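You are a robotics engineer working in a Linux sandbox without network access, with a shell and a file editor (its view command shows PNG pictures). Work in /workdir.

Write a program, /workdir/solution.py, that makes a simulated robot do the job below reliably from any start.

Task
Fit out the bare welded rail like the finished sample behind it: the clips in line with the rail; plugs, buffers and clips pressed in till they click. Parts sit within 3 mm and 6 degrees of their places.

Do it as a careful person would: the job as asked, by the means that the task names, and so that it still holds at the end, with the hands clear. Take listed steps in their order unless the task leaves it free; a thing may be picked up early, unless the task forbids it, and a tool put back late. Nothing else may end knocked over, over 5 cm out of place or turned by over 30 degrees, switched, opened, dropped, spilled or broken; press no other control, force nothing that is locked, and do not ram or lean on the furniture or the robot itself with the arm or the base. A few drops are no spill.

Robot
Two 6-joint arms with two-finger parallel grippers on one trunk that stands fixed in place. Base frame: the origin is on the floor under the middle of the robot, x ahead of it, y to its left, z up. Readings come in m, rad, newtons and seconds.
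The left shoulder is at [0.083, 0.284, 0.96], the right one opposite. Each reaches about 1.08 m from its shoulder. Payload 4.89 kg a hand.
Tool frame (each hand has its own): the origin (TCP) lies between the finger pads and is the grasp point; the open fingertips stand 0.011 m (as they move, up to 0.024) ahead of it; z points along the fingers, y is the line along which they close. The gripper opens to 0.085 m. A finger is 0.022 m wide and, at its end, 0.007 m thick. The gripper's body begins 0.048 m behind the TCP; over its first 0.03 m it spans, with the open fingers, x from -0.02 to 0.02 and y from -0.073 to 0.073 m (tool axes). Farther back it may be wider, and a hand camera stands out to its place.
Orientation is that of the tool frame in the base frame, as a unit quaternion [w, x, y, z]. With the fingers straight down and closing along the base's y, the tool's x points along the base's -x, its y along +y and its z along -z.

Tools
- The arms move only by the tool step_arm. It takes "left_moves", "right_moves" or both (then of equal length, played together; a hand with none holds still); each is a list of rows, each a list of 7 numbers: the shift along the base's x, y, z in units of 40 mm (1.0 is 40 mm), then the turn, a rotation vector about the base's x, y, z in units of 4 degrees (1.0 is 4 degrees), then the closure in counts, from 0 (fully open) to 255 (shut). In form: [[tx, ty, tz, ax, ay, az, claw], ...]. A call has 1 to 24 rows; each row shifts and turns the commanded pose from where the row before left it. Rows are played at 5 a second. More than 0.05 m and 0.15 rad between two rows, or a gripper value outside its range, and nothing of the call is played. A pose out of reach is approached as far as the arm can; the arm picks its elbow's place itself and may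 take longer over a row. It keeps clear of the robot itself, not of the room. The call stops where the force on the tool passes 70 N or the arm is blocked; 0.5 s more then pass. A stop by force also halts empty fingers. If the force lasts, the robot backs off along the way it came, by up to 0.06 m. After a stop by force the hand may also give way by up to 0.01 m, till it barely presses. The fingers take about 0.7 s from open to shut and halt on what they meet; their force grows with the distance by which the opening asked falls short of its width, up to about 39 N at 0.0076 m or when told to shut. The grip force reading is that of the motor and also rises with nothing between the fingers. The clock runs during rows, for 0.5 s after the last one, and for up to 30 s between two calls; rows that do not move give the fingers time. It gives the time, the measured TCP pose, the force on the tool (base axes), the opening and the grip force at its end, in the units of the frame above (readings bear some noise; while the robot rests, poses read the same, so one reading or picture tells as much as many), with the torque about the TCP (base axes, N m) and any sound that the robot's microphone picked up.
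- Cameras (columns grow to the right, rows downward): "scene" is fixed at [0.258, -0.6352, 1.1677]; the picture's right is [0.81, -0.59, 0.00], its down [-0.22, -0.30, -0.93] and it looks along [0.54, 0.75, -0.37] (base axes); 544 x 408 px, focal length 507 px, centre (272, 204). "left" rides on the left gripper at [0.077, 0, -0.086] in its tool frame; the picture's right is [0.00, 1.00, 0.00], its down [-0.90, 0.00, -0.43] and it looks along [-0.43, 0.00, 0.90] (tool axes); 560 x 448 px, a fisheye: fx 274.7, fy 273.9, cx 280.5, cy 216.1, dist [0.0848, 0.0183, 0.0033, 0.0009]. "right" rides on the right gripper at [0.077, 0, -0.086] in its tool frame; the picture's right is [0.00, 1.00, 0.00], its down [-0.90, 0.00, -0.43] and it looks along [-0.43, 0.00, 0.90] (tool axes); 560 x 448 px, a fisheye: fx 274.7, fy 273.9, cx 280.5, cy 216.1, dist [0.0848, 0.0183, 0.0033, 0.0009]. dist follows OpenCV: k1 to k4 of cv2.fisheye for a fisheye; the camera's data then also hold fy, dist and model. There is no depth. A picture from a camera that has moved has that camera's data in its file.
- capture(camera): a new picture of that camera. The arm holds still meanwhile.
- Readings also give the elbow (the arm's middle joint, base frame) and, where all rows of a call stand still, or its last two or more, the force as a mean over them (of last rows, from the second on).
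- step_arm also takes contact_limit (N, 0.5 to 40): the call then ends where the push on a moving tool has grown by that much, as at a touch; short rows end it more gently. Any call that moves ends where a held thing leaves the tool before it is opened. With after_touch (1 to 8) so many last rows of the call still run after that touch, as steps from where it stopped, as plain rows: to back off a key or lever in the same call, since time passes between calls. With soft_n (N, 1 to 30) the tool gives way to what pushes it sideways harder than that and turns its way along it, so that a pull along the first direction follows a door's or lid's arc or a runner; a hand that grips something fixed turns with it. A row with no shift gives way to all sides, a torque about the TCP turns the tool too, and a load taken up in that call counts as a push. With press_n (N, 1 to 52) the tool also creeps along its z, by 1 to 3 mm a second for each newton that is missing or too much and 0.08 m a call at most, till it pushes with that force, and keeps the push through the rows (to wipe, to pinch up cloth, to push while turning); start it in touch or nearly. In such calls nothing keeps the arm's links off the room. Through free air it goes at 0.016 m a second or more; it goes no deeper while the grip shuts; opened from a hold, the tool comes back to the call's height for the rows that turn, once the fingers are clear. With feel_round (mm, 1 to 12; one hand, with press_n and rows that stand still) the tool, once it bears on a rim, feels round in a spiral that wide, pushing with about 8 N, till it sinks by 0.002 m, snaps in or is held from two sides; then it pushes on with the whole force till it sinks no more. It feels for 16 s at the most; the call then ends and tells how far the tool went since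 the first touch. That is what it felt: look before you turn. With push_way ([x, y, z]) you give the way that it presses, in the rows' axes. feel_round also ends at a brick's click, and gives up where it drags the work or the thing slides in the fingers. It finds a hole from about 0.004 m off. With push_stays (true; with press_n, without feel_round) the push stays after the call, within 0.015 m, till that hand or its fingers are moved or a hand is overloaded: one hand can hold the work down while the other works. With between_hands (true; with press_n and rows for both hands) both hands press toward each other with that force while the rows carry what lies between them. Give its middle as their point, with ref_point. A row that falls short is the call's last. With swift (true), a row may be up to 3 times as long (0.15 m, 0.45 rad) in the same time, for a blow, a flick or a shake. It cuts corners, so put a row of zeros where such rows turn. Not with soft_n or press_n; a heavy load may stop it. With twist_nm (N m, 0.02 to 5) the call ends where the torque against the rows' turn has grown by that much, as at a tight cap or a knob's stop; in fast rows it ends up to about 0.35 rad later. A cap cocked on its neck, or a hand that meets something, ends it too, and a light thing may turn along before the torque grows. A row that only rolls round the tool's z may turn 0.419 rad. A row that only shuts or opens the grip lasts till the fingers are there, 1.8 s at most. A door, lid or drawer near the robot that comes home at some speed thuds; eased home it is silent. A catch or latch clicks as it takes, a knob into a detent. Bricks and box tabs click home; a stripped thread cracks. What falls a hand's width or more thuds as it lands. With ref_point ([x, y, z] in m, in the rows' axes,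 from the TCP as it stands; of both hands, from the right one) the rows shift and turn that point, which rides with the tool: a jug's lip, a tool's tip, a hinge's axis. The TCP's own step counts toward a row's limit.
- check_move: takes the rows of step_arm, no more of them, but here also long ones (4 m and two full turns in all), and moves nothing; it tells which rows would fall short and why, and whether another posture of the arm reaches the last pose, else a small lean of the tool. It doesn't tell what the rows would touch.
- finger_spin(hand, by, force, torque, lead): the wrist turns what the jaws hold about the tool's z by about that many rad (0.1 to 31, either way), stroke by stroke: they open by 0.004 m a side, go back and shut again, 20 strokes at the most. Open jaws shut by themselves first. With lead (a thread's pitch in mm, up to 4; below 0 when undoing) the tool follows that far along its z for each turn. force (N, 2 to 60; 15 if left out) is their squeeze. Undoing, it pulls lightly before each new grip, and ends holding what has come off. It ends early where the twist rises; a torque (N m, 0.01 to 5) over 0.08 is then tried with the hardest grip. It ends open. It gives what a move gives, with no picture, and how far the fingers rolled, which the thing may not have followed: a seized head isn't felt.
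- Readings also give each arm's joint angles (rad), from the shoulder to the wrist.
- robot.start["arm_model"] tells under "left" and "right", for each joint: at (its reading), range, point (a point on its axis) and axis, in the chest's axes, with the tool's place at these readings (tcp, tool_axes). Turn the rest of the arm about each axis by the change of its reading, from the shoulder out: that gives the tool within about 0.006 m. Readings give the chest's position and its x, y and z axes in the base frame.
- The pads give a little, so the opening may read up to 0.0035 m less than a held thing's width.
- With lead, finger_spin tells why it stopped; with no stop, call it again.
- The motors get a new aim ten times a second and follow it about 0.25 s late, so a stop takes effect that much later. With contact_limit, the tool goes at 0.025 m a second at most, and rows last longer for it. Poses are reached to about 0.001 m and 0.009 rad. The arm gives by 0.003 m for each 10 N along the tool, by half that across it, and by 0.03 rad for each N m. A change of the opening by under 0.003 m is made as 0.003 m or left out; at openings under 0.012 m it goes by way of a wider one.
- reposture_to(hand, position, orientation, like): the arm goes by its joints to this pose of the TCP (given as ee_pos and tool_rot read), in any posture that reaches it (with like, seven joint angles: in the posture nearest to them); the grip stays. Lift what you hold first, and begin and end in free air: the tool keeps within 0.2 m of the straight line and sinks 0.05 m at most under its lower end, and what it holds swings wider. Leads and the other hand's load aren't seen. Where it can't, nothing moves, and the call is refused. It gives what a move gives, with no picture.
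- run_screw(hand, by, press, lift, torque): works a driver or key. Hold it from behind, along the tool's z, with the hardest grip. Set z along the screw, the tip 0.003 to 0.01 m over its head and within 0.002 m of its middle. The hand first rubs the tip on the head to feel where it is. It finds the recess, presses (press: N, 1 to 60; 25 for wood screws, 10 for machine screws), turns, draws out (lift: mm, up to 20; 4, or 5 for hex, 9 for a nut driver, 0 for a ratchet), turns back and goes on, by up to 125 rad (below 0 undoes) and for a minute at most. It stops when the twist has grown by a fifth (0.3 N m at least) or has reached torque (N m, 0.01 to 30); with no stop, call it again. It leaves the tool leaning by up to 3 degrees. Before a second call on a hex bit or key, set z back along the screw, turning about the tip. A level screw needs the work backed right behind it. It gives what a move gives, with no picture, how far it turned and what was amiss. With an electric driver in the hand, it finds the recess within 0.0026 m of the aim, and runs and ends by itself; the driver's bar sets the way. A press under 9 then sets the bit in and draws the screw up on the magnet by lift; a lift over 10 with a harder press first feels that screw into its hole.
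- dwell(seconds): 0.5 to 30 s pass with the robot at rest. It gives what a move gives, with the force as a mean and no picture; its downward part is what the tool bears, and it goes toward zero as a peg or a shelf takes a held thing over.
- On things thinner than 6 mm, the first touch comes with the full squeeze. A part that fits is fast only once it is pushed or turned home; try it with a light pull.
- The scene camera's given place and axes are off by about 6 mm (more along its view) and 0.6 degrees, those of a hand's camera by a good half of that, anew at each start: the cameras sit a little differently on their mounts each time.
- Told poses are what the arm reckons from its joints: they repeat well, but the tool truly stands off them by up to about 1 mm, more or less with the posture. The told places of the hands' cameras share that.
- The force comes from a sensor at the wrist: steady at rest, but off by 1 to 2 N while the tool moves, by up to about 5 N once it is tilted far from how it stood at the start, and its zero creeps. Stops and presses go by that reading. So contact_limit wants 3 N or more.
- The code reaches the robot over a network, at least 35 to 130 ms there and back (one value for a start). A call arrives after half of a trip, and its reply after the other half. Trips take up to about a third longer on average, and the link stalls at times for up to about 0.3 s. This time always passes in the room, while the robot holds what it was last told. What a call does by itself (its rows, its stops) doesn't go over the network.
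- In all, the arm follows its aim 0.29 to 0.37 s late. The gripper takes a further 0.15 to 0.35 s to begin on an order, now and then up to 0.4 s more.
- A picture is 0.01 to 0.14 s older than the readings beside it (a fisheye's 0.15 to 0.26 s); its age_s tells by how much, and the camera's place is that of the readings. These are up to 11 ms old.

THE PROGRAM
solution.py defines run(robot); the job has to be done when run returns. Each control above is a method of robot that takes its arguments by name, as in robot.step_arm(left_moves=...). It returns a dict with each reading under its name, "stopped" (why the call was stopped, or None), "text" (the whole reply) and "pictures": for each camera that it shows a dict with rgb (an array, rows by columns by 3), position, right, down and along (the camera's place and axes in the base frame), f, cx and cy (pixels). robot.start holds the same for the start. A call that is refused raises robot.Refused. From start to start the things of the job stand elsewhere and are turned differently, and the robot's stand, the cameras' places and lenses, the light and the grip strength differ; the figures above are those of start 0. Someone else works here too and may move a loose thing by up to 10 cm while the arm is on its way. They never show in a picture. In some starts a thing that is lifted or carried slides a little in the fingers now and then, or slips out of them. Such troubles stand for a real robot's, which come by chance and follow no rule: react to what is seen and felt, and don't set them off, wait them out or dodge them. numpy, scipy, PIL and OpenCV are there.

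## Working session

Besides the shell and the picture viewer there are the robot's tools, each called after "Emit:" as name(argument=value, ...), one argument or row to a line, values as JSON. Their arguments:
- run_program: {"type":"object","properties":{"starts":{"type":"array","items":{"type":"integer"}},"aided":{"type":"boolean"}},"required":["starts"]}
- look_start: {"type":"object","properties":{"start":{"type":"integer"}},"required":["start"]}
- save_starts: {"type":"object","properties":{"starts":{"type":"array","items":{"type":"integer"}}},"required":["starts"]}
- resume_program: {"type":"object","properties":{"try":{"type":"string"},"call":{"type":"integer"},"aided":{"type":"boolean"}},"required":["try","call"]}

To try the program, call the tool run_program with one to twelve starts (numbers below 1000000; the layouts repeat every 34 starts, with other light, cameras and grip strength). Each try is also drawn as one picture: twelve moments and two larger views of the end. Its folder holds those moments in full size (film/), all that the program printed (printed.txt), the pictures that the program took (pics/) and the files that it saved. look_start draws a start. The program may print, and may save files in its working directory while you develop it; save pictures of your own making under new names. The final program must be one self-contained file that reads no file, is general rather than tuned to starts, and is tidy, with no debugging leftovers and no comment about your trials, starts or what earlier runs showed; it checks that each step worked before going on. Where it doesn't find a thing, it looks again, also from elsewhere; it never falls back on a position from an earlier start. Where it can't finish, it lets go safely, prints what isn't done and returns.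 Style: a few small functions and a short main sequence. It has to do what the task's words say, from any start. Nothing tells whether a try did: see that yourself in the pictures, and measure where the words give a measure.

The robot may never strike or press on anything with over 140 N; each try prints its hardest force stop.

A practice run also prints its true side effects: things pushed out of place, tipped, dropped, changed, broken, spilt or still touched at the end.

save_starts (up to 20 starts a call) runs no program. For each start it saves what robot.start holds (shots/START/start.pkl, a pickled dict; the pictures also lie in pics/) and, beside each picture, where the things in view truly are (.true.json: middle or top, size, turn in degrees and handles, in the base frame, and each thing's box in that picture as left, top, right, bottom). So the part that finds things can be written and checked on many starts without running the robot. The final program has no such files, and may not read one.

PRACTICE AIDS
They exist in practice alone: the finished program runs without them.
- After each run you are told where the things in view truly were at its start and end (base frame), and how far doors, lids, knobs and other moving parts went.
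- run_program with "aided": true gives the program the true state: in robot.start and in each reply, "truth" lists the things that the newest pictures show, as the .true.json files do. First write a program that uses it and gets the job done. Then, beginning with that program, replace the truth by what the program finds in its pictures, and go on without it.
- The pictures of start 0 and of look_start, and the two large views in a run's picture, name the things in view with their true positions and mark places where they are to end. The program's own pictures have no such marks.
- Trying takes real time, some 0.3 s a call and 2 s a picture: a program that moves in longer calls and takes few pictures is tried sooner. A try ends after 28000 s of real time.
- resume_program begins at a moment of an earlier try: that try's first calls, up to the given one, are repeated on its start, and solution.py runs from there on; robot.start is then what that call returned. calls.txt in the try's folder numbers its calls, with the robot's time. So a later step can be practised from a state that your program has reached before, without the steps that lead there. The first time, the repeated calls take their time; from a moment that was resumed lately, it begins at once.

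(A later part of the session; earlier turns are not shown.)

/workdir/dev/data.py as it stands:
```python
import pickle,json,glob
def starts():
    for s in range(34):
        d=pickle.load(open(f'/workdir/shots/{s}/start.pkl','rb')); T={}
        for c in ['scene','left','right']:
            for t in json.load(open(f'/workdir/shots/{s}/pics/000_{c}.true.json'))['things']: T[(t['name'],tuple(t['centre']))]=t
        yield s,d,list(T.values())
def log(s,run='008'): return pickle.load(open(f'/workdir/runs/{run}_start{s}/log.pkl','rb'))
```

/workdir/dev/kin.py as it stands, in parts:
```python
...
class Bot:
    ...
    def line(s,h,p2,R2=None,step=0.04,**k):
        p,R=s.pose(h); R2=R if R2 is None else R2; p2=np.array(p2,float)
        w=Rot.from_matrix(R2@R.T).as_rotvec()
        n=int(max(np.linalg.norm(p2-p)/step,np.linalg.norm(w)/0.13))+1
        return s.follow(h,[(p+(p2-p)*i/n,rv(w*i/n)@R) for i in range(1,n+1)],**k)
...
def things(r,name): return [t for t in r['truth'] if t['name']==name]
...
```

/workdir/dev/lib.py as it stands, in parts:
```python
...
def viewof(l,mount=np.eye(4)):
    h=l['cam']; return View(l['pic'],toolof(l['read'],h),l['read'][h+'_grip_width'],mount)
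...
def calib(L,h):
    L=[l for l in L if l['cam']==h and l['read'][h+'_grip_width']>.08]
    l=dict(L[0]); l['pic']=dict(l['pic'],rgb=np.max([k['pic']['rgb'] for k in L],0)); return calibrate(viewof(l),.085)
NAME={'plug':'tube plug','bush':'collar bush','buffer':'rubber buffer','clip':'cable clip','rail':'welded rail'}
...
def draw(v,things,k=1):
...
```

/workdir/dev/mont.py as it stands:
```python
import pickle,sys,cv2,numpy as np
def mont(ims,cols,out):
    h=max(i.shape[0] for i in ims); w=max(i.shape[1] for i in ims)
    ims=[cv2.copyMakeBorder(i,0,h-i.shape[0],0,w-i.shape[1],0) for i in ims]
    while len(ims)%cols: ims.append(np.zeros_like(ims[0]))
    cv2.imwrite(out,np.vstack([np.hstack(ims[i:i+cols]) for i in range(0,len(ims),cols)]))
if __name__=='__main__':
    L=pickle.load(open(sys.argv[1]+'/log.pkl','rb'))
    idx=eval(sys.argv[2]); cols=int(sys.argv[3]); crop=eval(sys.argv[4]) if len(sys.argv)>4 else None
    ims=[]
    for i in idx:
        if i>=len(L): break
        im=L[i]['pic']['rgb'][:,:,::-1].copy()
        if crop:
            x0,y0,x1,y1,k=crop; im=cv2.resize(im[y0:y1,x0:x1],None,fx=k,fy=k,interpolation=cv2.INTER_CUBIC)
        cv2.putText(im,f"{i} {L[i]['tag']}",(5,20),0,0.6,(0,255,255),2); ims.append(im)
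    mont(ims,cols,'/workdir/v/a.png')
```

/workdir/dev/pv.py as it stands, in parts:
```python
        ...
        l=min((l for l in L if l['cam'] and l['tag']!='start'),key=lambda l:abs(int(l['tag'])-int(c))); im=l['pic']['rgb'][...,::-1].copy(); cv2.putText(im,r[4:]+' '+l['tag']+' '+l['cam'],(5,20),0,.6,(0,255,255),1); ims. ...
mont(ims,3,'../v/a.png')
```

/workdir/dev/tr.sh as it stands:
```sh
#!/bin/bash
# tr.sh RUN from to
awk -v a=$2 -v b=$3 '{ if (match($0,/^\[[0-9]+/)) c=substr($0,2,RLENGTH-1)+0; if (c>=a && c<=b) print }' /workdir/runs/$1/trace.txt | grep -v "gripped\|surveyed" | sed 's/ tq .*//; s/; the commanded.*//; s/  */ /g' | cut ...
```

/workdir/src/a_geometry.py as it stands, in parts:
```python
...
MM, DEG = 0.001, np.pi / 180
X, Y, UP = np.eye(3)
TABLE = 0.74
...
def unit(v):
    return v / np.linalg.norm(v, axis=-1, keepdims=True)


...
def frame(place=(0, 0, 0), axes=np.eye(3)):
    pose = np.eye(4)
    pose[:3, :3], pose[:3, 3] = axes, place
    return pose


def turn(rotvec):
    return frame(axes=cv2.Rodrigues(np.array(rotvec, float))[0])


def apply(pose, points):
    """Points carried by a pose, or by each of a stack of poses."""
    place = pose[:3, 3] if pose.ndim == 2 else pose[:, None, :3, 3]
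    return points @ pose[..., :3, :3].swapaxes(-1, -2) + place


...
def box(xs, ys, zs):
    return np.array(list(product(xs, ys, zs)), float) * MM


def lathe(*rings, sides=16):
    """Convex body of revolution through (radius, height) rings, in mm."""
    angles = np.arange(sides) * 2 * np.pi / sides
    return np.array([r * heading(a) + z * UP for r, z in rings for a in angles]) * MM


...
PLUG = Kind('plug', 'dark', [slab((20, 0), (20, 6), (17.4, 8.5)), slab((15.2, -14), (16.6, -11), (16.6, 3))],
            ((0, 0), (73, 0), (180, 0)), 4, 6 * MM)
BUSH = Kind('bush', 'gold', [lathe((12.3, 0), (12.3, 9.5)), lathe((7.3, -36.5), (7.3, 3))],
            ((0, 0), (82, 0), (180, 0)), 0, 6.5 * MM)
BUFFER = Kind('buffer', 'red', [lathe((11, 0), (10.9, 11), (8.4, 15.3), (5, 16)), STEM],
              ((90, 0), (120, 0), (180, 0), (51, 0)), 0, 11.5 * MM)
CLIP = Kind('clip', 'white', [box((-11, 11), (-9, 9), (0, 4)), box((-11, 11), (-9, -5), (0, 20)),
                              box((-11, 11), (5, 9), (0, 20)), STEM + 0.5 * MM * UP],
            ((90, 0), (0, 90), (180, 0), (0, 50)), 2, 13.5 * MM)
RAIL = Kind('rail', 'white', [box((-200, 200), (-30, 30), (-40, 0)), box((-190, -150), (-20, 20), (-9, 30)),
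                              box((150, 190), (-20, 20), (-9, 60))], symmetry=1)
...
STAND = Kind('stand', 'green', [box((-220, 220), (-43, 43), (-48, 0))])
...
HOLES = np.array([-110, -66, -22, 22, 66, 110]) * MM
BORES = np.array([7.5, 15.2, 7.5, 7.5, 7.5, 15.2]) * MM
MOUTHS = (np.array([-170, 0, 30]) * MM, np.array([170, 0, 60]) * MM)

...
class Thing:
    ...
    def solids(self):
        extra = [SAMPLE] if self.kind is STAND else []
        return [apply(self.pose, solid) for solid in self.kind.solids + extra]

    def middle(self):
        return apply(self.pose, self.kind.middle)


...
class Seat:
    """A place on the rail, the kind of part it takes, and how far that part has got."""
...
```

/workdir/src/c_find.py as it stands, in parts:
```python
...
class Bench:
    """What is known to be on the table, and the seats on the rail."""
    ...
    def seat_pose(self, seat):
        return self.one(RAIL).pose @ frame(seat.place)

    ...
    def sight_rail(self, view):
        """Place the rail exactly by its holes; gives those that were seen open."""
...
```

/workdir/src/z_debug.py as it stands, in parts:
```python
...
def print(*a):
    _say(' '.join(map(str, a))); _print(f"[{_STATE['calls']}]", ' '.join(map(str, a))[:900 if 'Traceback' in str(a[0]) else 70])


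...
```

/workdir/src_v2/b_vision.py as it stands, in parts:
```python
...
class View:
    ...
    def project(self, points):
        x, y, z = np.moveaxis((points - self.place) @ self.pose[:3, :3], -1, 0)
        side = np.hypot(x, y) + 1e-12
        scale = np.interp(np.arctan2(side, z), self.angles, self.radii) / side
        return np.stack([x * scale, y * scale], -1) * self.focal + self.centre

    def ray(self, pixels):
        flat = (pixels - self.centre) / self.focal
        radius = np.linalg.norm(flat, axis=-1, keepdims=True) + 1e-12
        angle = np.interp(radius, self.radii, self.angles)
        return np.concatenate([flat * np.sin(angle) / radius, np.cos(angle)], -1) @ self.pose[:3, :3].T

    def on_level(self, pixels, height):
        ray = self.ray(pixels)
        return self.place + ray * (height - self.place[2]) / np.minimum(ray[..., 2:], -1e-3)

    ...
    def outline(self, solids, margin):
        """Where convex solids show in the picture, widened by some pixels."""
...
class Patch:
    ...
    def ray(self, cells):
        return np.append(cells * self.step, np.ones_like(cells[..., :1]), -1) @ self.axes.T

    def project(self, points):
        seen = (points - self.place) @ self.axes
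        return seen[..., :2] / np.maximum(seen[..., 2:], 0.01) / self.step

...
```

View /workdir/v/a.png

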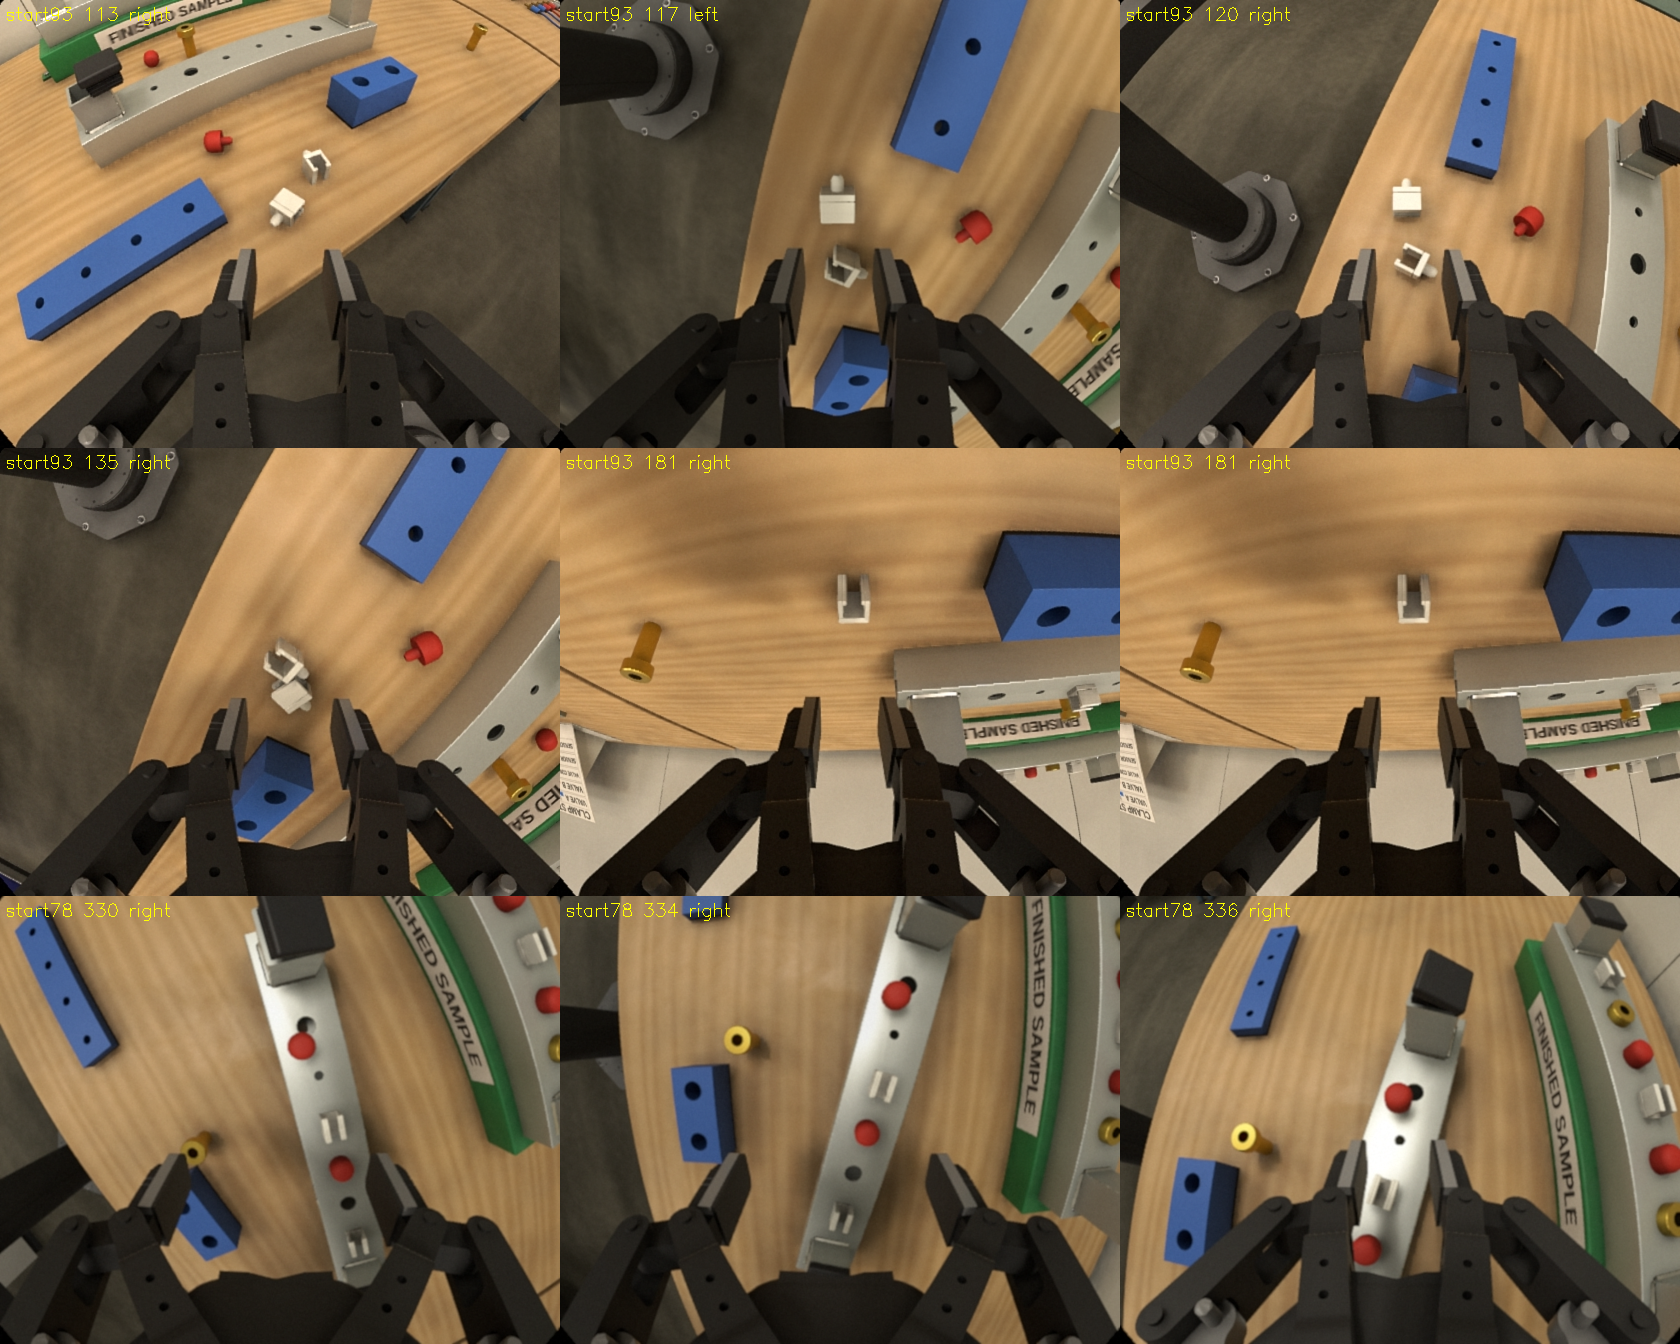

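```bash
cd /workdir; dev/tr.sh 017_start93 190 220; cd dev; python3 - <<'EOF'
from lib import *
L=[l for l in pickle.load(open('/workdir/runs/017_start93/log.pkl','rb')) if l['cam'] and l['tag']!='start']
for l in L:
    if int(l['tag'])>180: print(l['tag'],[(t['centre'],t['yaw'],t['tilt']) for t in l['truth'] if t['name'] in('cable clip','welded rail')])
EOF
sed -n '190,214p' ../runs/017_start93/calls.txt | cut -c1-220; grep -h "touch\|pressed" ../runs/01[0-7]*/trace.txt | head -0
```

```text
[190 440s] sighted [0] [819.1 -53. 780. ] -89.3 err [-0.9 2. 0. ] y-90 t0 HELD err [-0.8 2.3 0.9] y91 t1
[196 448s] peck [0. 0.] depth 6.5 off [0.4 0.1] f [ 0.3 -0.7 2.3]
[205 468s] touch left az 1 lean 12 height -0.5
[209 473s] pressed [-3.6 0.2 22.7] click True
[214 479s] hover buffer [731.4 25.3 751. ] tilt 90 x 148 err [-1.6 -0.7 0. ] y149 t90
[216 488s] hover buffer [732.4 24.3 751. ] tilt 90 x 149 err [-0.6 -1.7 0. ] y149 t90
[216 488s] move left cost 2.3 pick az 59 lean -0 -> None [760. 200.] az 60 lean -0 short 0.0
181 [([0.82, -0.055, 0.79], -90.0, 0), ([0.715, -0.281, 0.751], 160.0, 90), ([0.821, -0.077, 0.785], 90.0, 0)]
190 [([0.82, -0.055, 0.79], -90.0, 0), ([0.82, -0.003, 0.849], 91.0, 1), ([0.821, -0.077, 0.785], 90.0, 0)]
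214 [([0.82, -0.055, 0.79], -90.0, 0), ([0.82, 0.055, 0.785], 103.0, 0), ([0.821, -0.077, 0.785], 90.0, 0)]
216 [([0.82, -0.055, 0.79], -90.0, 0), ([0.82, 0.055, 0.785], 103.0, 0), ([0.821, -0.077, 0.785], 90.0, 0)]
230 [([0.82, -0.055, 0.79], -90.0, 0), ([0.82, 0.055, 0.785], 103.0, 0), ([0.821, -0.077, 0.785], 90.0, 0)]
244 [([0.82, -0.055, 0.79], -90.0, 0), ([0.82, 0.055, 0.785], 103.0, 0), ([0.821, -0.077, 0.785], 90.0, 0)]
246 [([0.82, -0.055, 0.79], -90.0, 0), ([0.82, 0.055, 0.785], 103.0, 0), ([0.821, -0.077, 0.785], 90.0, 0)]
255 [([0.82, -0.055, 0.79], -90.0, 0), ([0.82, 0.055, 0.785], 103.0, 0), ([0.821, -0.077, 0.785], 90.0, 0)]
274 [([0.82, -0.055, 0.79], -89.0, 0), ([0.818, 0.055, 0.785], 103.0, 0), ([0.82, -0.077, 0.785], 91.0, 0)]
284 [([0.82, -0.055, 0.79], -89.0, 0), ([0.818, 0.055, 0.785], 103.0, 0), ([0.82, -0.077, 0.785], 91.0, 0)]
308 [([0.819, -0.055, 0.79], -89.0, 0), ([0.817, 0.055, 0.785], 103.0, 0), ([0.819, -0.077, 0.785], 91.0, 0)]
322 [([0.819, -0.055, 0.79], -89.0, 0), ([0.817, 0.055, 0.785], 103.0, 0), ([0.819, -0.077, 0.785], 91.0, 0)]
332 [([0.819, -0.055, 0.79], -89.0, 0), ([0.817, 0.055, 0.785], 103.0, 0), ([0.819, -0.077, 0.785], 91.0, 0)]
352 [([0.819, -0.055, 0.79], -89.0, 0), ([0.817, 0.055, 0.785], 103.0, 0), ([0.819, -0.077, 0.785], 91.0, 0)]
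363 [([0.819, -0.055, 0.79], -89.0, 0), ([0.817, 0.055, 0.785], 103.0, 0), ([0.819, -0.077, 0.785], 91.0, 0)]
365 [([0.819, -0.055, 0.79], -89.0, 0), ([0.817, 0.055, 0.785], 103.0, 0), ([0.819, -0.077, 0.785], 91.0, 0)]
374 [([0.819, -0.055, 0.79], -89.0, 0), ([0.817, 0.055, 0.785], 103.0, 0), ([0.819, -0.077, 0.785], 91.0, 0)]
382 [([0.819, -0.055, 0.79], -89.0, 0), ([0.817, 0.055, 0.785], 104.0, 0), ([0.82, -0.077, 0.785], 91.0, 0)]
391 [([0.819, -0.055, 0.79], -89.0, 0), ([0.817, 0.055, 0.785], 104.0, 0), ([0.82, -0.077, 0.785], 91.0, 0)]
402 [([0.819, -0.055, 0.79], -89.0, 0), ([0.817, 0.055, 0.785], 104.0, 0), ([0.82, -0.077, 0.785], 91.0, 0)]
190 439.7 s capture
191 442.0 s step_arm
192 443.1 s step_arm
193 444.5 s step_arm
194 445.6 s step_arm
195 446.7 s step_arm
196 448.2 s step_arm
197 449.6 s step_arm
198 450.7 s step_arm
199 452.0 s step_arm
200 457.2 s step_arm
201 462.4 s step_arm
202 463.5 s step_arm
203 464.6 s step_arm
204 465.7 s step_arm
205 468.2 s step_arm
206 469.3 s step_arm
207 470.5 s step_arm
208 471.6 s step_arm
209 472.7 s step_arm
210 473.8 s step_arm
211 474.9 s step_arm
212 476.3 s step_arm
213 478.6 s step_arm
214 478.7 s capture
```

```bash
cd /workdir/dev; cat > w2.py <<'EOF'
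from lib import *
for f in sorted(glob.glob('/workdir/runs/01[0-7]*/log.pkl')):
    A=pickle.load(open(f,'rb')); L=[l for l in A if l['cam'] and l['tag']!='start' and l['truth']]
    out=None
    for l in L[::-1]:
        r=[t for t in l['truth'] if t['name']=='welded rail']; c=[t for t in l['truth'] if t['name']=='cable clip' and abs(t['centre'][2]-.785)<.002]
        if r and len(c)==2: out=[(t['yaw']-r[0]['yaw']+90)%180-90 for t in c]; break
    kind=None; seq=[]
    for l in A:
        if l['cam']: continue
        if l.get('move'): kind=l['move']['kind']
        if l['tag'] in('touch','pressed'): seq.append((kind,l['tag'],l['text']))
    print(f.split('/')[3],out,' | '.join((t+' '+x) if t=='touch' else x[x.find('[')+1:x.find(']')].split()[-1]+('' if 'True' in x else 'NO') for k,t,x in seq if k=='clip'))
EOF
python3 w2.py
```

```text
010_start12 None 
010_start13 None 
010_start14 None 
010_start15 None 
010_start16 None 
010_start17 None 
010_start18 None 
010_start19 None 
010_start20 None 
010_start21 None 
010_start22 None 
011_start23 None 
011_start24 None 
011_start25 None 
011_start26 None 
011_start27 None 
011_start28 None 
011_start29 None 
011_start30 None 
011_start31 None 
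011_start32 None 
011_start33 None 
012_start0 [1.0, 0.0] 20.8 | 19.1
012_start12 [0.0, 1.0] 20.4 | touch left az 12 lean 12 height 0.4 | 23.3
012_start19 [0.0, 0.0] 15.9 | 22.8
012_start23 [0.0, 2.0] 24.5 | touch left az 12 lean 12 height 0.0 | 43.4
012_start5 [0.0, 1.0] 21.7 | touch left az -0 lean 12 height 0.3 | 10.8
012_start8 [0.0, 0.0] 27.1 | touch left az 4 lean 12 height 0.7 | 22.4
013_start37 None 17.8
013_start41 [0.0, 0.0] touch right az 13 lean 45 height -2.8 | 25.1 | touch right az 13 lean 45 height -2.7 | 22.2
013_start43 [0.0, 0.0] 21.6 | touch right az -1 lean 24 height -0.8 | 15.
013_start45 [0.0, -2.0] 23.7 | touch left az -1 lean 12 height 0.6 | 42.8
013_start48 [0.0, 0.0] 16. | touch left az -5 lean 37 height -3.0 | 25.9
013_start51 [0.0, 0.0] 25.4 | 23.7
017_start68 None 28.4
017_start70 [1.0, 0.0] 20. | 14.3
017_start74 [0.0, 1.0] touch left az -5 lean 37 height -2.9 | 16. | touch right az -5 lean 12 height 0.1 | 17.6
017_start78 [1.0, -1.0] touch right az -13 lean 12 height 0.7 | 16.4 | touch right az -13 lean 12 height -0.0 | 17.2
017_start81 [0.0, -1.0] 26.5 | 17.3
017_start82 None 
017_start83 [3.0, 0.0] touch left az 2 lean 12 height 0.4 | 9.8 | touch left az 2 lean 12 height 0.2 | 17.9
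017_start86 [-74.0, 1.0] 27.8
017_start90 None touch right az 6 lean 24 height -0.1 | 46.2
017_start93 [13.0, 0.0] touch right az 1 lean 12 height 0.3 | 9.8 | touch left az 1 lean 12 height -0.5 | 22.7
017_start95 [1.0, 1.0] 32. | 21.4
017_start99 None touch left az -93 lean 12 height -8.1
```

```bash
cd /workdir/dev; cat > w3.py <<'EOF'
from lib import *
from multiprocessing import Pool
def railof(T):
    k=[t for t in T if t['name']=='welded rail']
    return k and Thing(RAIL,frame([*k[0]['centre'][:2],.78])@turn(k[0]['yaw']*DEG*UP))
def tones_of(v):
    red, green, blue = cv2.split(np.log(cv2.GaussianBlur(v.rgb, (0, 0), 0.7) + 8))
    t=np.dstack([red - green, blue - green, green]); w=(v.masks['wood']>.9)&(v.clear>0)
    floor = v.on_level(np.dstack(np.indices(v.clear.shape)[::-1]), TABLE)
    w&=(abs(floor[..., 0] - 0.95) < 0.25) & (abs(floor[..., 1]) < 0.55)
    return t-np.median(t[w],0) if w.sum()>500 else None
def one(f):
    L=[l for l in pickle.load(open(f,'rb')) if l['cam'] and l['tag']!='start']; M={h:calib([l for l in L if int(l['tag'])<13],h) for h in('left','right')}
    out={k:[] for k in('plug','deck','wall','upwall','mouth')}; g=np.random.default_rng(0)
    for l in L[:45]:
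        r=railof(l['truth'])
        if not r: continue
        v=viewof(l,M[l['cam']]); t=tones_of(v)
        if t is None: continue
        parts=[k for k in l['truth'] if k['name'] in NAME.values() and k['name']!='welded rail']
        blob=v.outline([np.array(k['centre'])+lathe((1,-1),(1,1))*1000*np.array([.03,.03,.016] if 'plug' in k['name'] else [.02,.02,.026]) for k in parts],1)
        er=lambda m:cv2.erode(m,np.ones((7,7)))
        s=r.solids(); up=v.outline(s[1:],0); body=v.outline(s[:1],0); top=v.outline([apply(r.pose,box((-200,200),(-30,30),(-1,0)))],0)
        holes=v.outline([apply(r.pose,lathe((b/MM/2+2,0),(1,-1))+x*X) for x,b in zip(HOLES,BORES)],1)
        mouth=v.outline([apply(r.pose,box((-20,20),(-20,20),(-1,0))+m) for m in MOUTHS],0)
        plug=np.zeros_like(up)
        for k in parts:
            if 'plug' in k['name'] and k['tilt']<3 and np.linalg.norm(v.place-k['centre'])<.4: plug=np.maximum(plug,v.outline([apply(frame(np.array(k['centre'])+.003*UP)@turn(k['yaw']*DEG*UP),PLUG.solids[0])],0))
        Z=dict(plug=er(plug),deck=er(top)*(1-up)*(1-holes)*(1-blob),wall=er(body*(1-top))*(1-up)*(1-blob),upwall=er(up*(1-mouth))*(1-blob),mouth=er(mouth)*(1-blob))
        for k,z in Z.items():
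            p=t[(z*er(v.clear))>0]
            if len(p)>30: out[k].append(p[g.integers(len(p),size=60)])
    return {k:np.vstack(v) for k,v in out.items() if v}
with Pool(2) as p: R=p.map(one,sorted(glob.glob('/workdir/runs/01[237]*/log.pkl')))
D={k:np.vstack([r[k] for r in R if k in r]) for k in R[0]}; pickle.dump(D,open('/tmp/tones.pkl','wb'))
ims=[]
for k,d in D.items():
    H,_,_=np.histogram2d(d[:,2],d[:,1]-d[:,0],bins=[70,50],range=[[-2.5,1],[-.2,1.05]])
    im=cv2.resize(np.clip(np.log1p(H[::-1])/np.log1p(H.max())*255,0,255).astype(np.uint8),None,fx=6,fy=6,interpolation=0); im=cv2.applyColorMap(im,cv2.COLORMAP_VIRIDIS)
    for y in(0,-.5,-1,-1.5): cv2.line(im,(0,int((1-y)*120)),(300,int((1-y)*120)),(255,255,255),1)
    for x in(0,.25,.5,.75): cv2.line(im,(int((x+.2)*240),0),(int((x+.2)*240),420),(255,255,255),1)
    cv2.putText(im,k,(5,20),0,.7,(0,255,255),2); ims.append(im)
mont(ims,5,'../v/a.png')
EOF
export OMP_NUM_THREADS=1 OPENBLAS_NUM_THREADS=1; time python3 w3.py
```

```text
real	2m35.818s
user	4m29.469s
sys	0m11.379s
```

View /workdir/v/a.png

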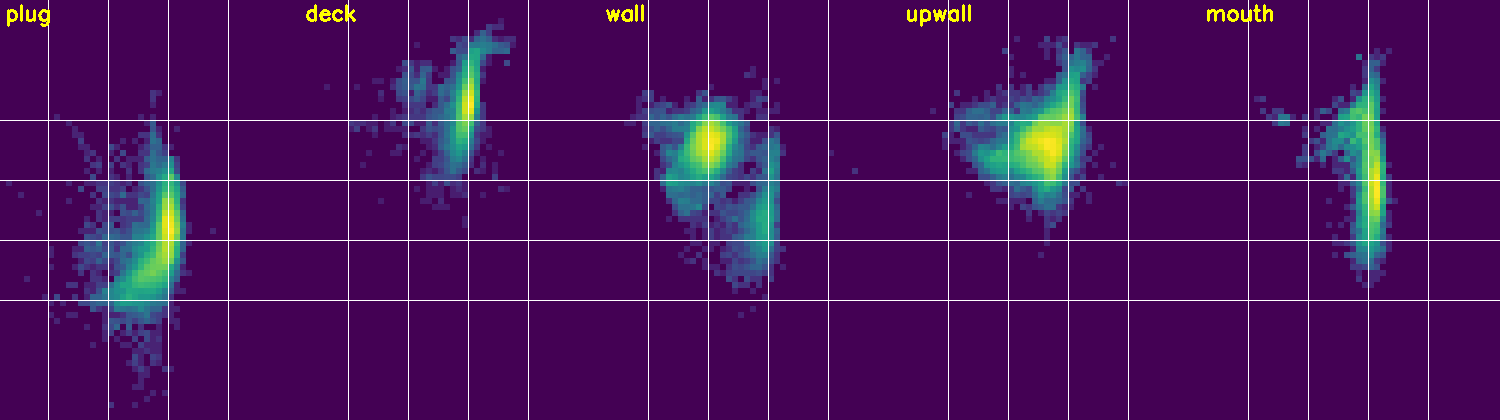

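```bash
cd /workdir; ls; diff -rq src src_v2 | head; cp -r src src_v3; cd dev; cat > cases.py <<'EOF'
# logged pictures with a bench built from truth
from lib import *
KIND={'tube plug':PLUG,'collar bush':BUSH,'rubber buffer':BUFFER,'cable clip':CLIP}
ORDER=[CLIP,BUSH,BUFFER,CLIP,BUFFER,BUSH]
def railof(T):
    k=[t for t in T if t['name']=='welded rail']
    return k and Thing(RAIL,frame([*k[0]['centre'][:2],.78])@turn(k[0]['yaw']*DEG*UP))
def load(f):
    L=[l for l in pickle.load(open(f,'rb')) if l['cam'] and l['tag']!='start']
    return L,{h:calib([l for l in L if int(l['tag'])<13],h) for h in('left','right')}
def scene(l):
    """bench (rail, stand, filled seats), loose parts as (truth, local mm, held)"""
    r=railof(l['truth'])
    if not r: return None,None
    b=Bench(); b.things=[r]; b.seats=[Seat(PLUG,m) for m in MOUTHS]+[Seat(k,HOLES[i]*X,i) for i,k in enumerate(ORDER)]
    loose=[]; tcp=np.array(l['read'][l['cam']+'_ee_pos'])
    for t in l['truth']:
        if t['name'] in KIND:
            k=KIND[t['name']]; p=apply(np.linalg.inv(r.pose),np.array(t['centre']))
            s=[s for s in b.seats if s.kind is k and t['tilt']<4 and np.linalg.norm(p-s.place-k.middle)<.004]
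            if s: s[0].filled=True
            else: loose.append((t,p*1000,np.linalg.norm(tcp-t['centre'])<.035))
        elif 'stand' in t['name']: b.things.append(Thing(STAND,frame([*t['centre'][:2],TABLE+.048])@turn(t['yaw']*DEG*UP)))
    return b,loose
EOF
cat > w4.py <<'EOF'
from cases import *
from multiprocessing import Pool
def light_of(v):
    g=np.log(cv2.GaussianBlur(v.rgb,(0,0),.7)[...,1]+8); w=(v.masks['wood']>.9)&(v.clear>0)
    floor = v.on_level(np.dstack(np.indices(v.clear.shape)[::-1]), TABLE)
    w&=(abs(floor[..., 0] - 0.95) < 0.25) & (abs(floor[..., 1]) < 0.55)
    return g-np.median(g[w]) if w.sum()>500 else None
def one(f):
    L,M=load(f); out=[]
    for l in L[:60]:
        b,loose=scene(l)
        if not b: continue
        v=viewof(l,M[l['cam']]); t=light_of(v)
        if t is None: continue
        for s in b.seats[:2]:
            pose=b.seat_pose(s); d=np.linalg.norm(pose[:3,3]-v.place); sl=np.degrees(np.arccos(unit(v.place-pose[:3,3])[2]))
            z=v.outline([apply(pose,box((-19,19),(-19,19),(0,1)))],0)
            if d>.45 or z.sum()<200 or (z*v.clear).sum()<.95*z.sum(): continue
            on=any(k['name']=='tube plug' and np.linalg.norm(p-s.place*1000)<35 and not h for k,p,h in loose)
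            if any(h for k,p,h in loose): continue
            p=t[z>0]
            out.append(('on' if on else 'seated' if s.filled else 'open',(p<-.5).mean(),(p<-.3).mean(),np.percentile(p,85),np.percentile(p,95),d,sl,f.split('/')[3][4:]+':'+l['tag']))
    return out
with Pool(2) as p: R=sum(p.map(one,sorted(glob.glob('/workdir/runs/01[237]*/log.pkl'))),[])
for c in('open','seated','on'):
    A=np.array([r[1:7] for r in R if r[0]==c]); print(c,len(A)); print(np.percentile(A[:,:4],[0,2,10,50,90,98,100],axis=0).T)
pickle.dump(R,open('/tmp/mouth.pkl','wb'))
EOF
export OMP_NUM_THREADS=1 OPENBLAS_NUM_THREADS=1; time python3 w4.py; python3 -c "
import pickle
L=pickle.load(open('/workdir/runs/017_start68/log.pkl','rb'))
print(set(t['name'] for l in L if l['cam'] for t in l['truth']))"
```

```text
dev
pics
runs
shots
solution.py
src
src_v1
src_v2
start0
tr.py
v
Files src/a_geometry.py and src_v2/a_geometry.py differ
Files src/c_find.py and src_v2/c_find.py differ
Files src/e_plan.py and src_v2/e_plan.py differ
Files src/f_job.py and src_v2/f_job.py differ
Files src/z_debug.py and src_v2/z_debug.py differ
open 192
[[ 0.    0.    0.03  0.35  0.58  0.64  0.7 ]
 [ 0.01  0.07  0.24  0.61  0.71  0.8   0.89]
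 [-0.38 -0.19 -0.13 -0.    0.18  0.35  0.53]
 [-0.13 -0.06 -0.    0.07  0.27  0.5   0.54]]
seated 112
[[ 0.57  0.77  0.82  0.98  1.    1.    1.  ]
 [ 0.7   0.84  0.91  1.    1.    1.    1.  ]
 [-1.14 -1.11 -0.93 -0.8  -0.47 -0.25 -0.19]
 [-1.06 -0.98 -0.85 -0.64 -0.23 -0.12 -0.09]]
on 158
[[ 0.12  0.33  0.51  0.82  0.97  1.    1.  ]
 [ 0.17  0.46  0.66  0.89  0.99  1.    1.  ]
 [-1.23 -1.13 -0.92 -0.41 -0.13 -0.06  0.33]
 [-1.21 -0.97 -0.69 -0.2  -0.05  0.24  0.47]]
{'cable clip', 'collar bush', 'rubber buffer', 'bush block', 'tube plug', 'welded rail', 'clip block'}
real	2m11.699s
user	3m49.072s
sys	0m13.630s
```

```bash
cd /workdir/dev; cat > w5.py <<'EOF'
from cases import *
from multiprocessing import Pool
# collect pictures that show a loose plug/clip/buffer on or against the rail, and some without
def one(f):
    L,M=load(f); out=[]; last={}
    for l in L:
        b,loose=scene(l)
        if not b: continue
        v=viewof(l,M[l['cam']]); rail=b.one(RAIL); z=v.outline(rail.solids(),0)
        if any(h for k,p,h in loose) or np.linalg.norm(rail.middle()-v.place)>.45: continue
        hits=[]
        for k,p,h in loose:
            c=np.array(k['centre']); u=v.project(c).round().astype(int); d=np.linalg.norm(c-v.place)
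            if k['name'] in('tube plug','cable clip') and d<.42 and 25<u[0]<535 and 25<u[1]<340 and v.clear[u[1]-8:u[1]+8,u[0]-8:u[0]+8].min()>0 and z[u[1]-5:u[1]+5,u[0]-5:u[0]+5].max()>0:
                key=(k['name'],tuple((p/10).round()),tuple((v.place/.03).round()))
                if key not in last: last[key]=1; hits.append((k,p))
        if hits: out.append(dict(run=f.split('/')[3],l=l,mount=M[l['cam']],hits=hits))
        elif (z*v.clear).sum()>9000 and tuple((v.place/.03).round()) not in last:
            last[tuple((v.place/.03).round())]=1; out.append(dict(run=f.split('/')[3],l=l,mount=M[l['cam']],hits=[]))
    return out
with Pool(2) as p: R=sum(p.map(one,sorted(glob.glob('/workdir/runs/01[237]*/log.pkl'))),[])
pickle.dump(R,open('/tmp/onrail.pkl','wb'))
import collections
print(len(R),sum(not r['hits'] for r in R)); print(collections.Counter((r['run'],k['name'],'deck' if 0<p[2]<25 else 'up' if p[2]>25 else 'table') for r in R for k,p in r['hits']))
EOF
export OMP_NUM_THREADS=1 OPENBLAS_NUM_THREADS=1; time python3 w5.py
```

```text
617 398
Counter({('017_start99', 'cable clip', 'deck'): 58, ('017_start68', 'tube plug', 'deck'): 29, ('017_start82', 'cable clip', 'deck'): 17, ('017_start70', 'tube plug', 'deck'): 16, ('017_start78', 'tube plug', 'up'): 14, ('017_start82', 'tube plug', 'up'): 10, ('017_start99', 'tube plug', 'up'): 10, ('017_start95', 'tube plug', 'up'): 9, ('017_start68', 'cable clip', 'table'): 8, ('013_start51', 'tube plug', 'up'): 7, ('017_start86', 'tube plug', 'up'): 7, ('017_start74', 'cable clip', 'deck'): 6, ('017_start93', 'tube plug', 'up'): 6, ('017_start83', 'tube plug', 'up'): 5, ('012_start12', 'tube plug', 'up'): 4, ('013_start41', 'tube plug', 'up'): 4, ('017_start90', 'tube plug', 'up'): 4, ('012_start23', 'tube plug', 'up'):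 3, ('013_start37', 'cable clip', 'table'): 3, ('013_start48', 'tube plug', 'up'): 3, ('012_start0', 'tube plug', 'up'): 2, ('012_start5', 'tube plug', 'up'): 2, ('013_start43', 'tube plug', 'up'): 2, ('017_start74', 'tube plug', 'up'): 2, ('017_start90', 'cable clip', 'table'): 2, ('012_start19', 'tube plug', 'up'): 1, ('012_start8', 'tube plug', 'up'): 1, ('017_start81', 'tube plug', 'up'): 1})
real	2m1.165s
user	3m11.246s
sys	0m8.308s
```

```bash
cd /workdir/dev; python3 - <<'EOF'
from cases import *
for f in sorted(glob.glob('/workdir/runs/01[237]*/log.pkl')):
    L=[l for l in pickle.load(open(f,'rb')) if l['cam'] and l['tag']!='start']
    for l in L[::-1]:
        r=railof(l['truth']); P=[t for t in l['truth'] if t['name']=='tube plug']
        if r and len(P)==2:
            print(f.split('/')[3],[((apply(np.linalg.inv(r.pose),np.array(t['centre']))*1000).round().tolist(),t['tilt']) for t in P],[t['size'] for t in l['truth'] if t['name']=='welded rail']); break
EOF
```

```text
012_start0 [([-170.0, -1.0, 33.0], 0), ([170.0, 1.0, 58.0], 0)] [[0.4, 0.06, 0.1]]
012_start12 [([170.0, 1.0, 58.0], 0), ([-171.0, 0.0, 33.0], 0)] [[0.4, 0.06, 0.1]]
012_start19 [([170.0, -0.0, 58.0], 0), ([-170.0, 0.0, 33.0], 0)] [[0.4, 0.06, 0.1]]
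012_start23 [([-169.0, -2.0, 33.0], 0), ([170.0, 1.0, 58.0], 0)] [[0.4, 0.06, 0.1]]
012_start5 [([170.0, -2.0, 58.0], 0), ([-170.0, 1.0, 33.0], 0)] [[0.4, 0.06, 0.1]]
012_start8 [([-169.0, -1.0, 33.0], 0), ([170.0, 0.0, 58.0], 0)] [[0.4, 0.06, 0.1]]
013_start37 [([170.0, -0.0, 58.0], 0), ([83.0, -119.0, -29.0], 180)] [[0.4, 0.06, 0.1]]
013_start41 [([-171.0, -1.0, 33.0], 0), ([170.0, 1.0, 58.0], 0)] [[0.4, 0.06, 0.1]]
013_start43 [([170.0, -0.0, 58.0], 0), ([-170.0, 0.0, 33.0], 0)] [[0.4, 0.06, 0.1]]
013_start45 [([-170.0, 0.0, 33.0], 0), ([170.0, -0.0, 58.0], 0)] [[0.4, 0.06, 0.1]]
013_start48 [([170.0, 2.0, 58.0], 0), ([-170.0, -1.0, 33.0], 0)] [[0.4, 0.06, 0.1]]
013_start51 [([170.0, 1.0, 58.0], 0), ([-170.0, -1.0, 33.0], 0)] [[0.4, 0.06, 0.1]]
017_start68 [([-107.0, 4.0, 11.0], 180), ([170.0, 1.0, 58.0], 0)] [[0.4, 0.06, 0.1]]
017_start70 [([170.0, 1.0, 58.0], 0), ([-59.0, 10.0, 11.0], 0)] [[0.4, 0.06, 0.1]]
017_start74 [([170.0, 2.0, 58.0], 0), ([-170.0, -1.0, 33.0], 0)] [[0.4, 0.06, 0.1]]
017_start78 [([-170.0, -2.0, 33.0], 0), ([170.0, -0.0, 65.0], 22)] [[0.4, 0.06, 0.1]]
017_start81 [([-170.0, 1.0, 33.0], 0), ([170.0, -2.0, 58.0], 0)] [[0.4, 0.06, 0.1]]
017_start82 [([170.0, -0.0, 58.0], 0), ([-170.0, 1.0, 33.0], 0)] [[0.4, 0.06, 0.1]]
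017_start83 [([170.0, 0.0, 58.0], 0), ([-170.0, -0.0, 33.0], 0)] [[0.4, 0.06, 0.1]]
017_start86 [([-170.0, -1.0, 33.0], 0), ([170.0, 1.0, 58.0], 0)] [[0.4, 0.06, 0.1]]
017_start90 [([170.0, -2.0, 58.0], 0), ([-170.0, 1.0, 33.0], 0)] [[0.4, 0.06, 0.1]]
017_start93 [([-170.0, -0.0, 33.0], 0), ([170.0, 0.0, 58.0], 0)] [[0.4, 0.06, 0.1]]
017_start95 [([-172.0, 0.0, 41.0], 16), ([172.0, 15.0, 71.0], 0)] [[0.4, 0.06, 0.1]]
017_start99 [([-436.0, 506.0, -764.0], 168), ([170.0, 2.0, 58.0], 0)] [[0.4, 0.06, 0.1]]
```

```bash
cd /workdir; sed -i 's/box((-190, -150), (-20, 20), (-9, 30))/box((-190, -150), (-20, 20), (-9, 35))/; s/np.array(\[-170, 0, 30\])/np.array([-170, 0, 35])/' src/a_geometry.py; grep -n "35" src/a_geometry.py; cd dev; python3 - <<'EOF'
from cases import *
ims=[]
for run in('012_start0','012_start12','012_start19','012_start5','012_start8','013_start43'):
    L,M=load(f'/workdir/runs/{run}/log.pkl'); best=None
    for l in L[:12]:
        b,loose=scene(l)
        if not b or b.seats[0].filled: continue
        v=viewof(l,M[l['cam']]); p=b.seat_pose(b.seats[0])[:3,3]; u=v.project(p); ray=unit(p-v.place)
        if 60<u[0]<500 and 60<u[1]<250:
            s=np.hypot(*ray[:2])/np.linalg.norm(p-v.place)
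            if not best or s>best[0]: best=s,v,b,u
    _,v,b,u=best; b.seats=[]; b.sight_rail(v); im=draw(v,b.things,5); x,y=(u*5).astype(int); ims.append(im[y-200:y+250,x-250:x+250])
mont(ims,3,'../v/a.png')
EOF
```

```text
125:RAIL = Kind('rail', 'white', [box((-200, 200), (-30, 30), (-40, 0)), box((-190, -150), (-20, 20), (-9, 35)),
130:SAMPLE = box((-215, 215), (-35, 35), (0, 115))
135:MOUTHS = (np.array([-170, 0, 35]) * MM, np.array([170, 0, 60]) * MM)
180:    link = np.vstack([link, box((-17, 0, 17), (52,), (-46,)), box((-21, 0, 21), (10, 35, 68), (-62, -82))])
```

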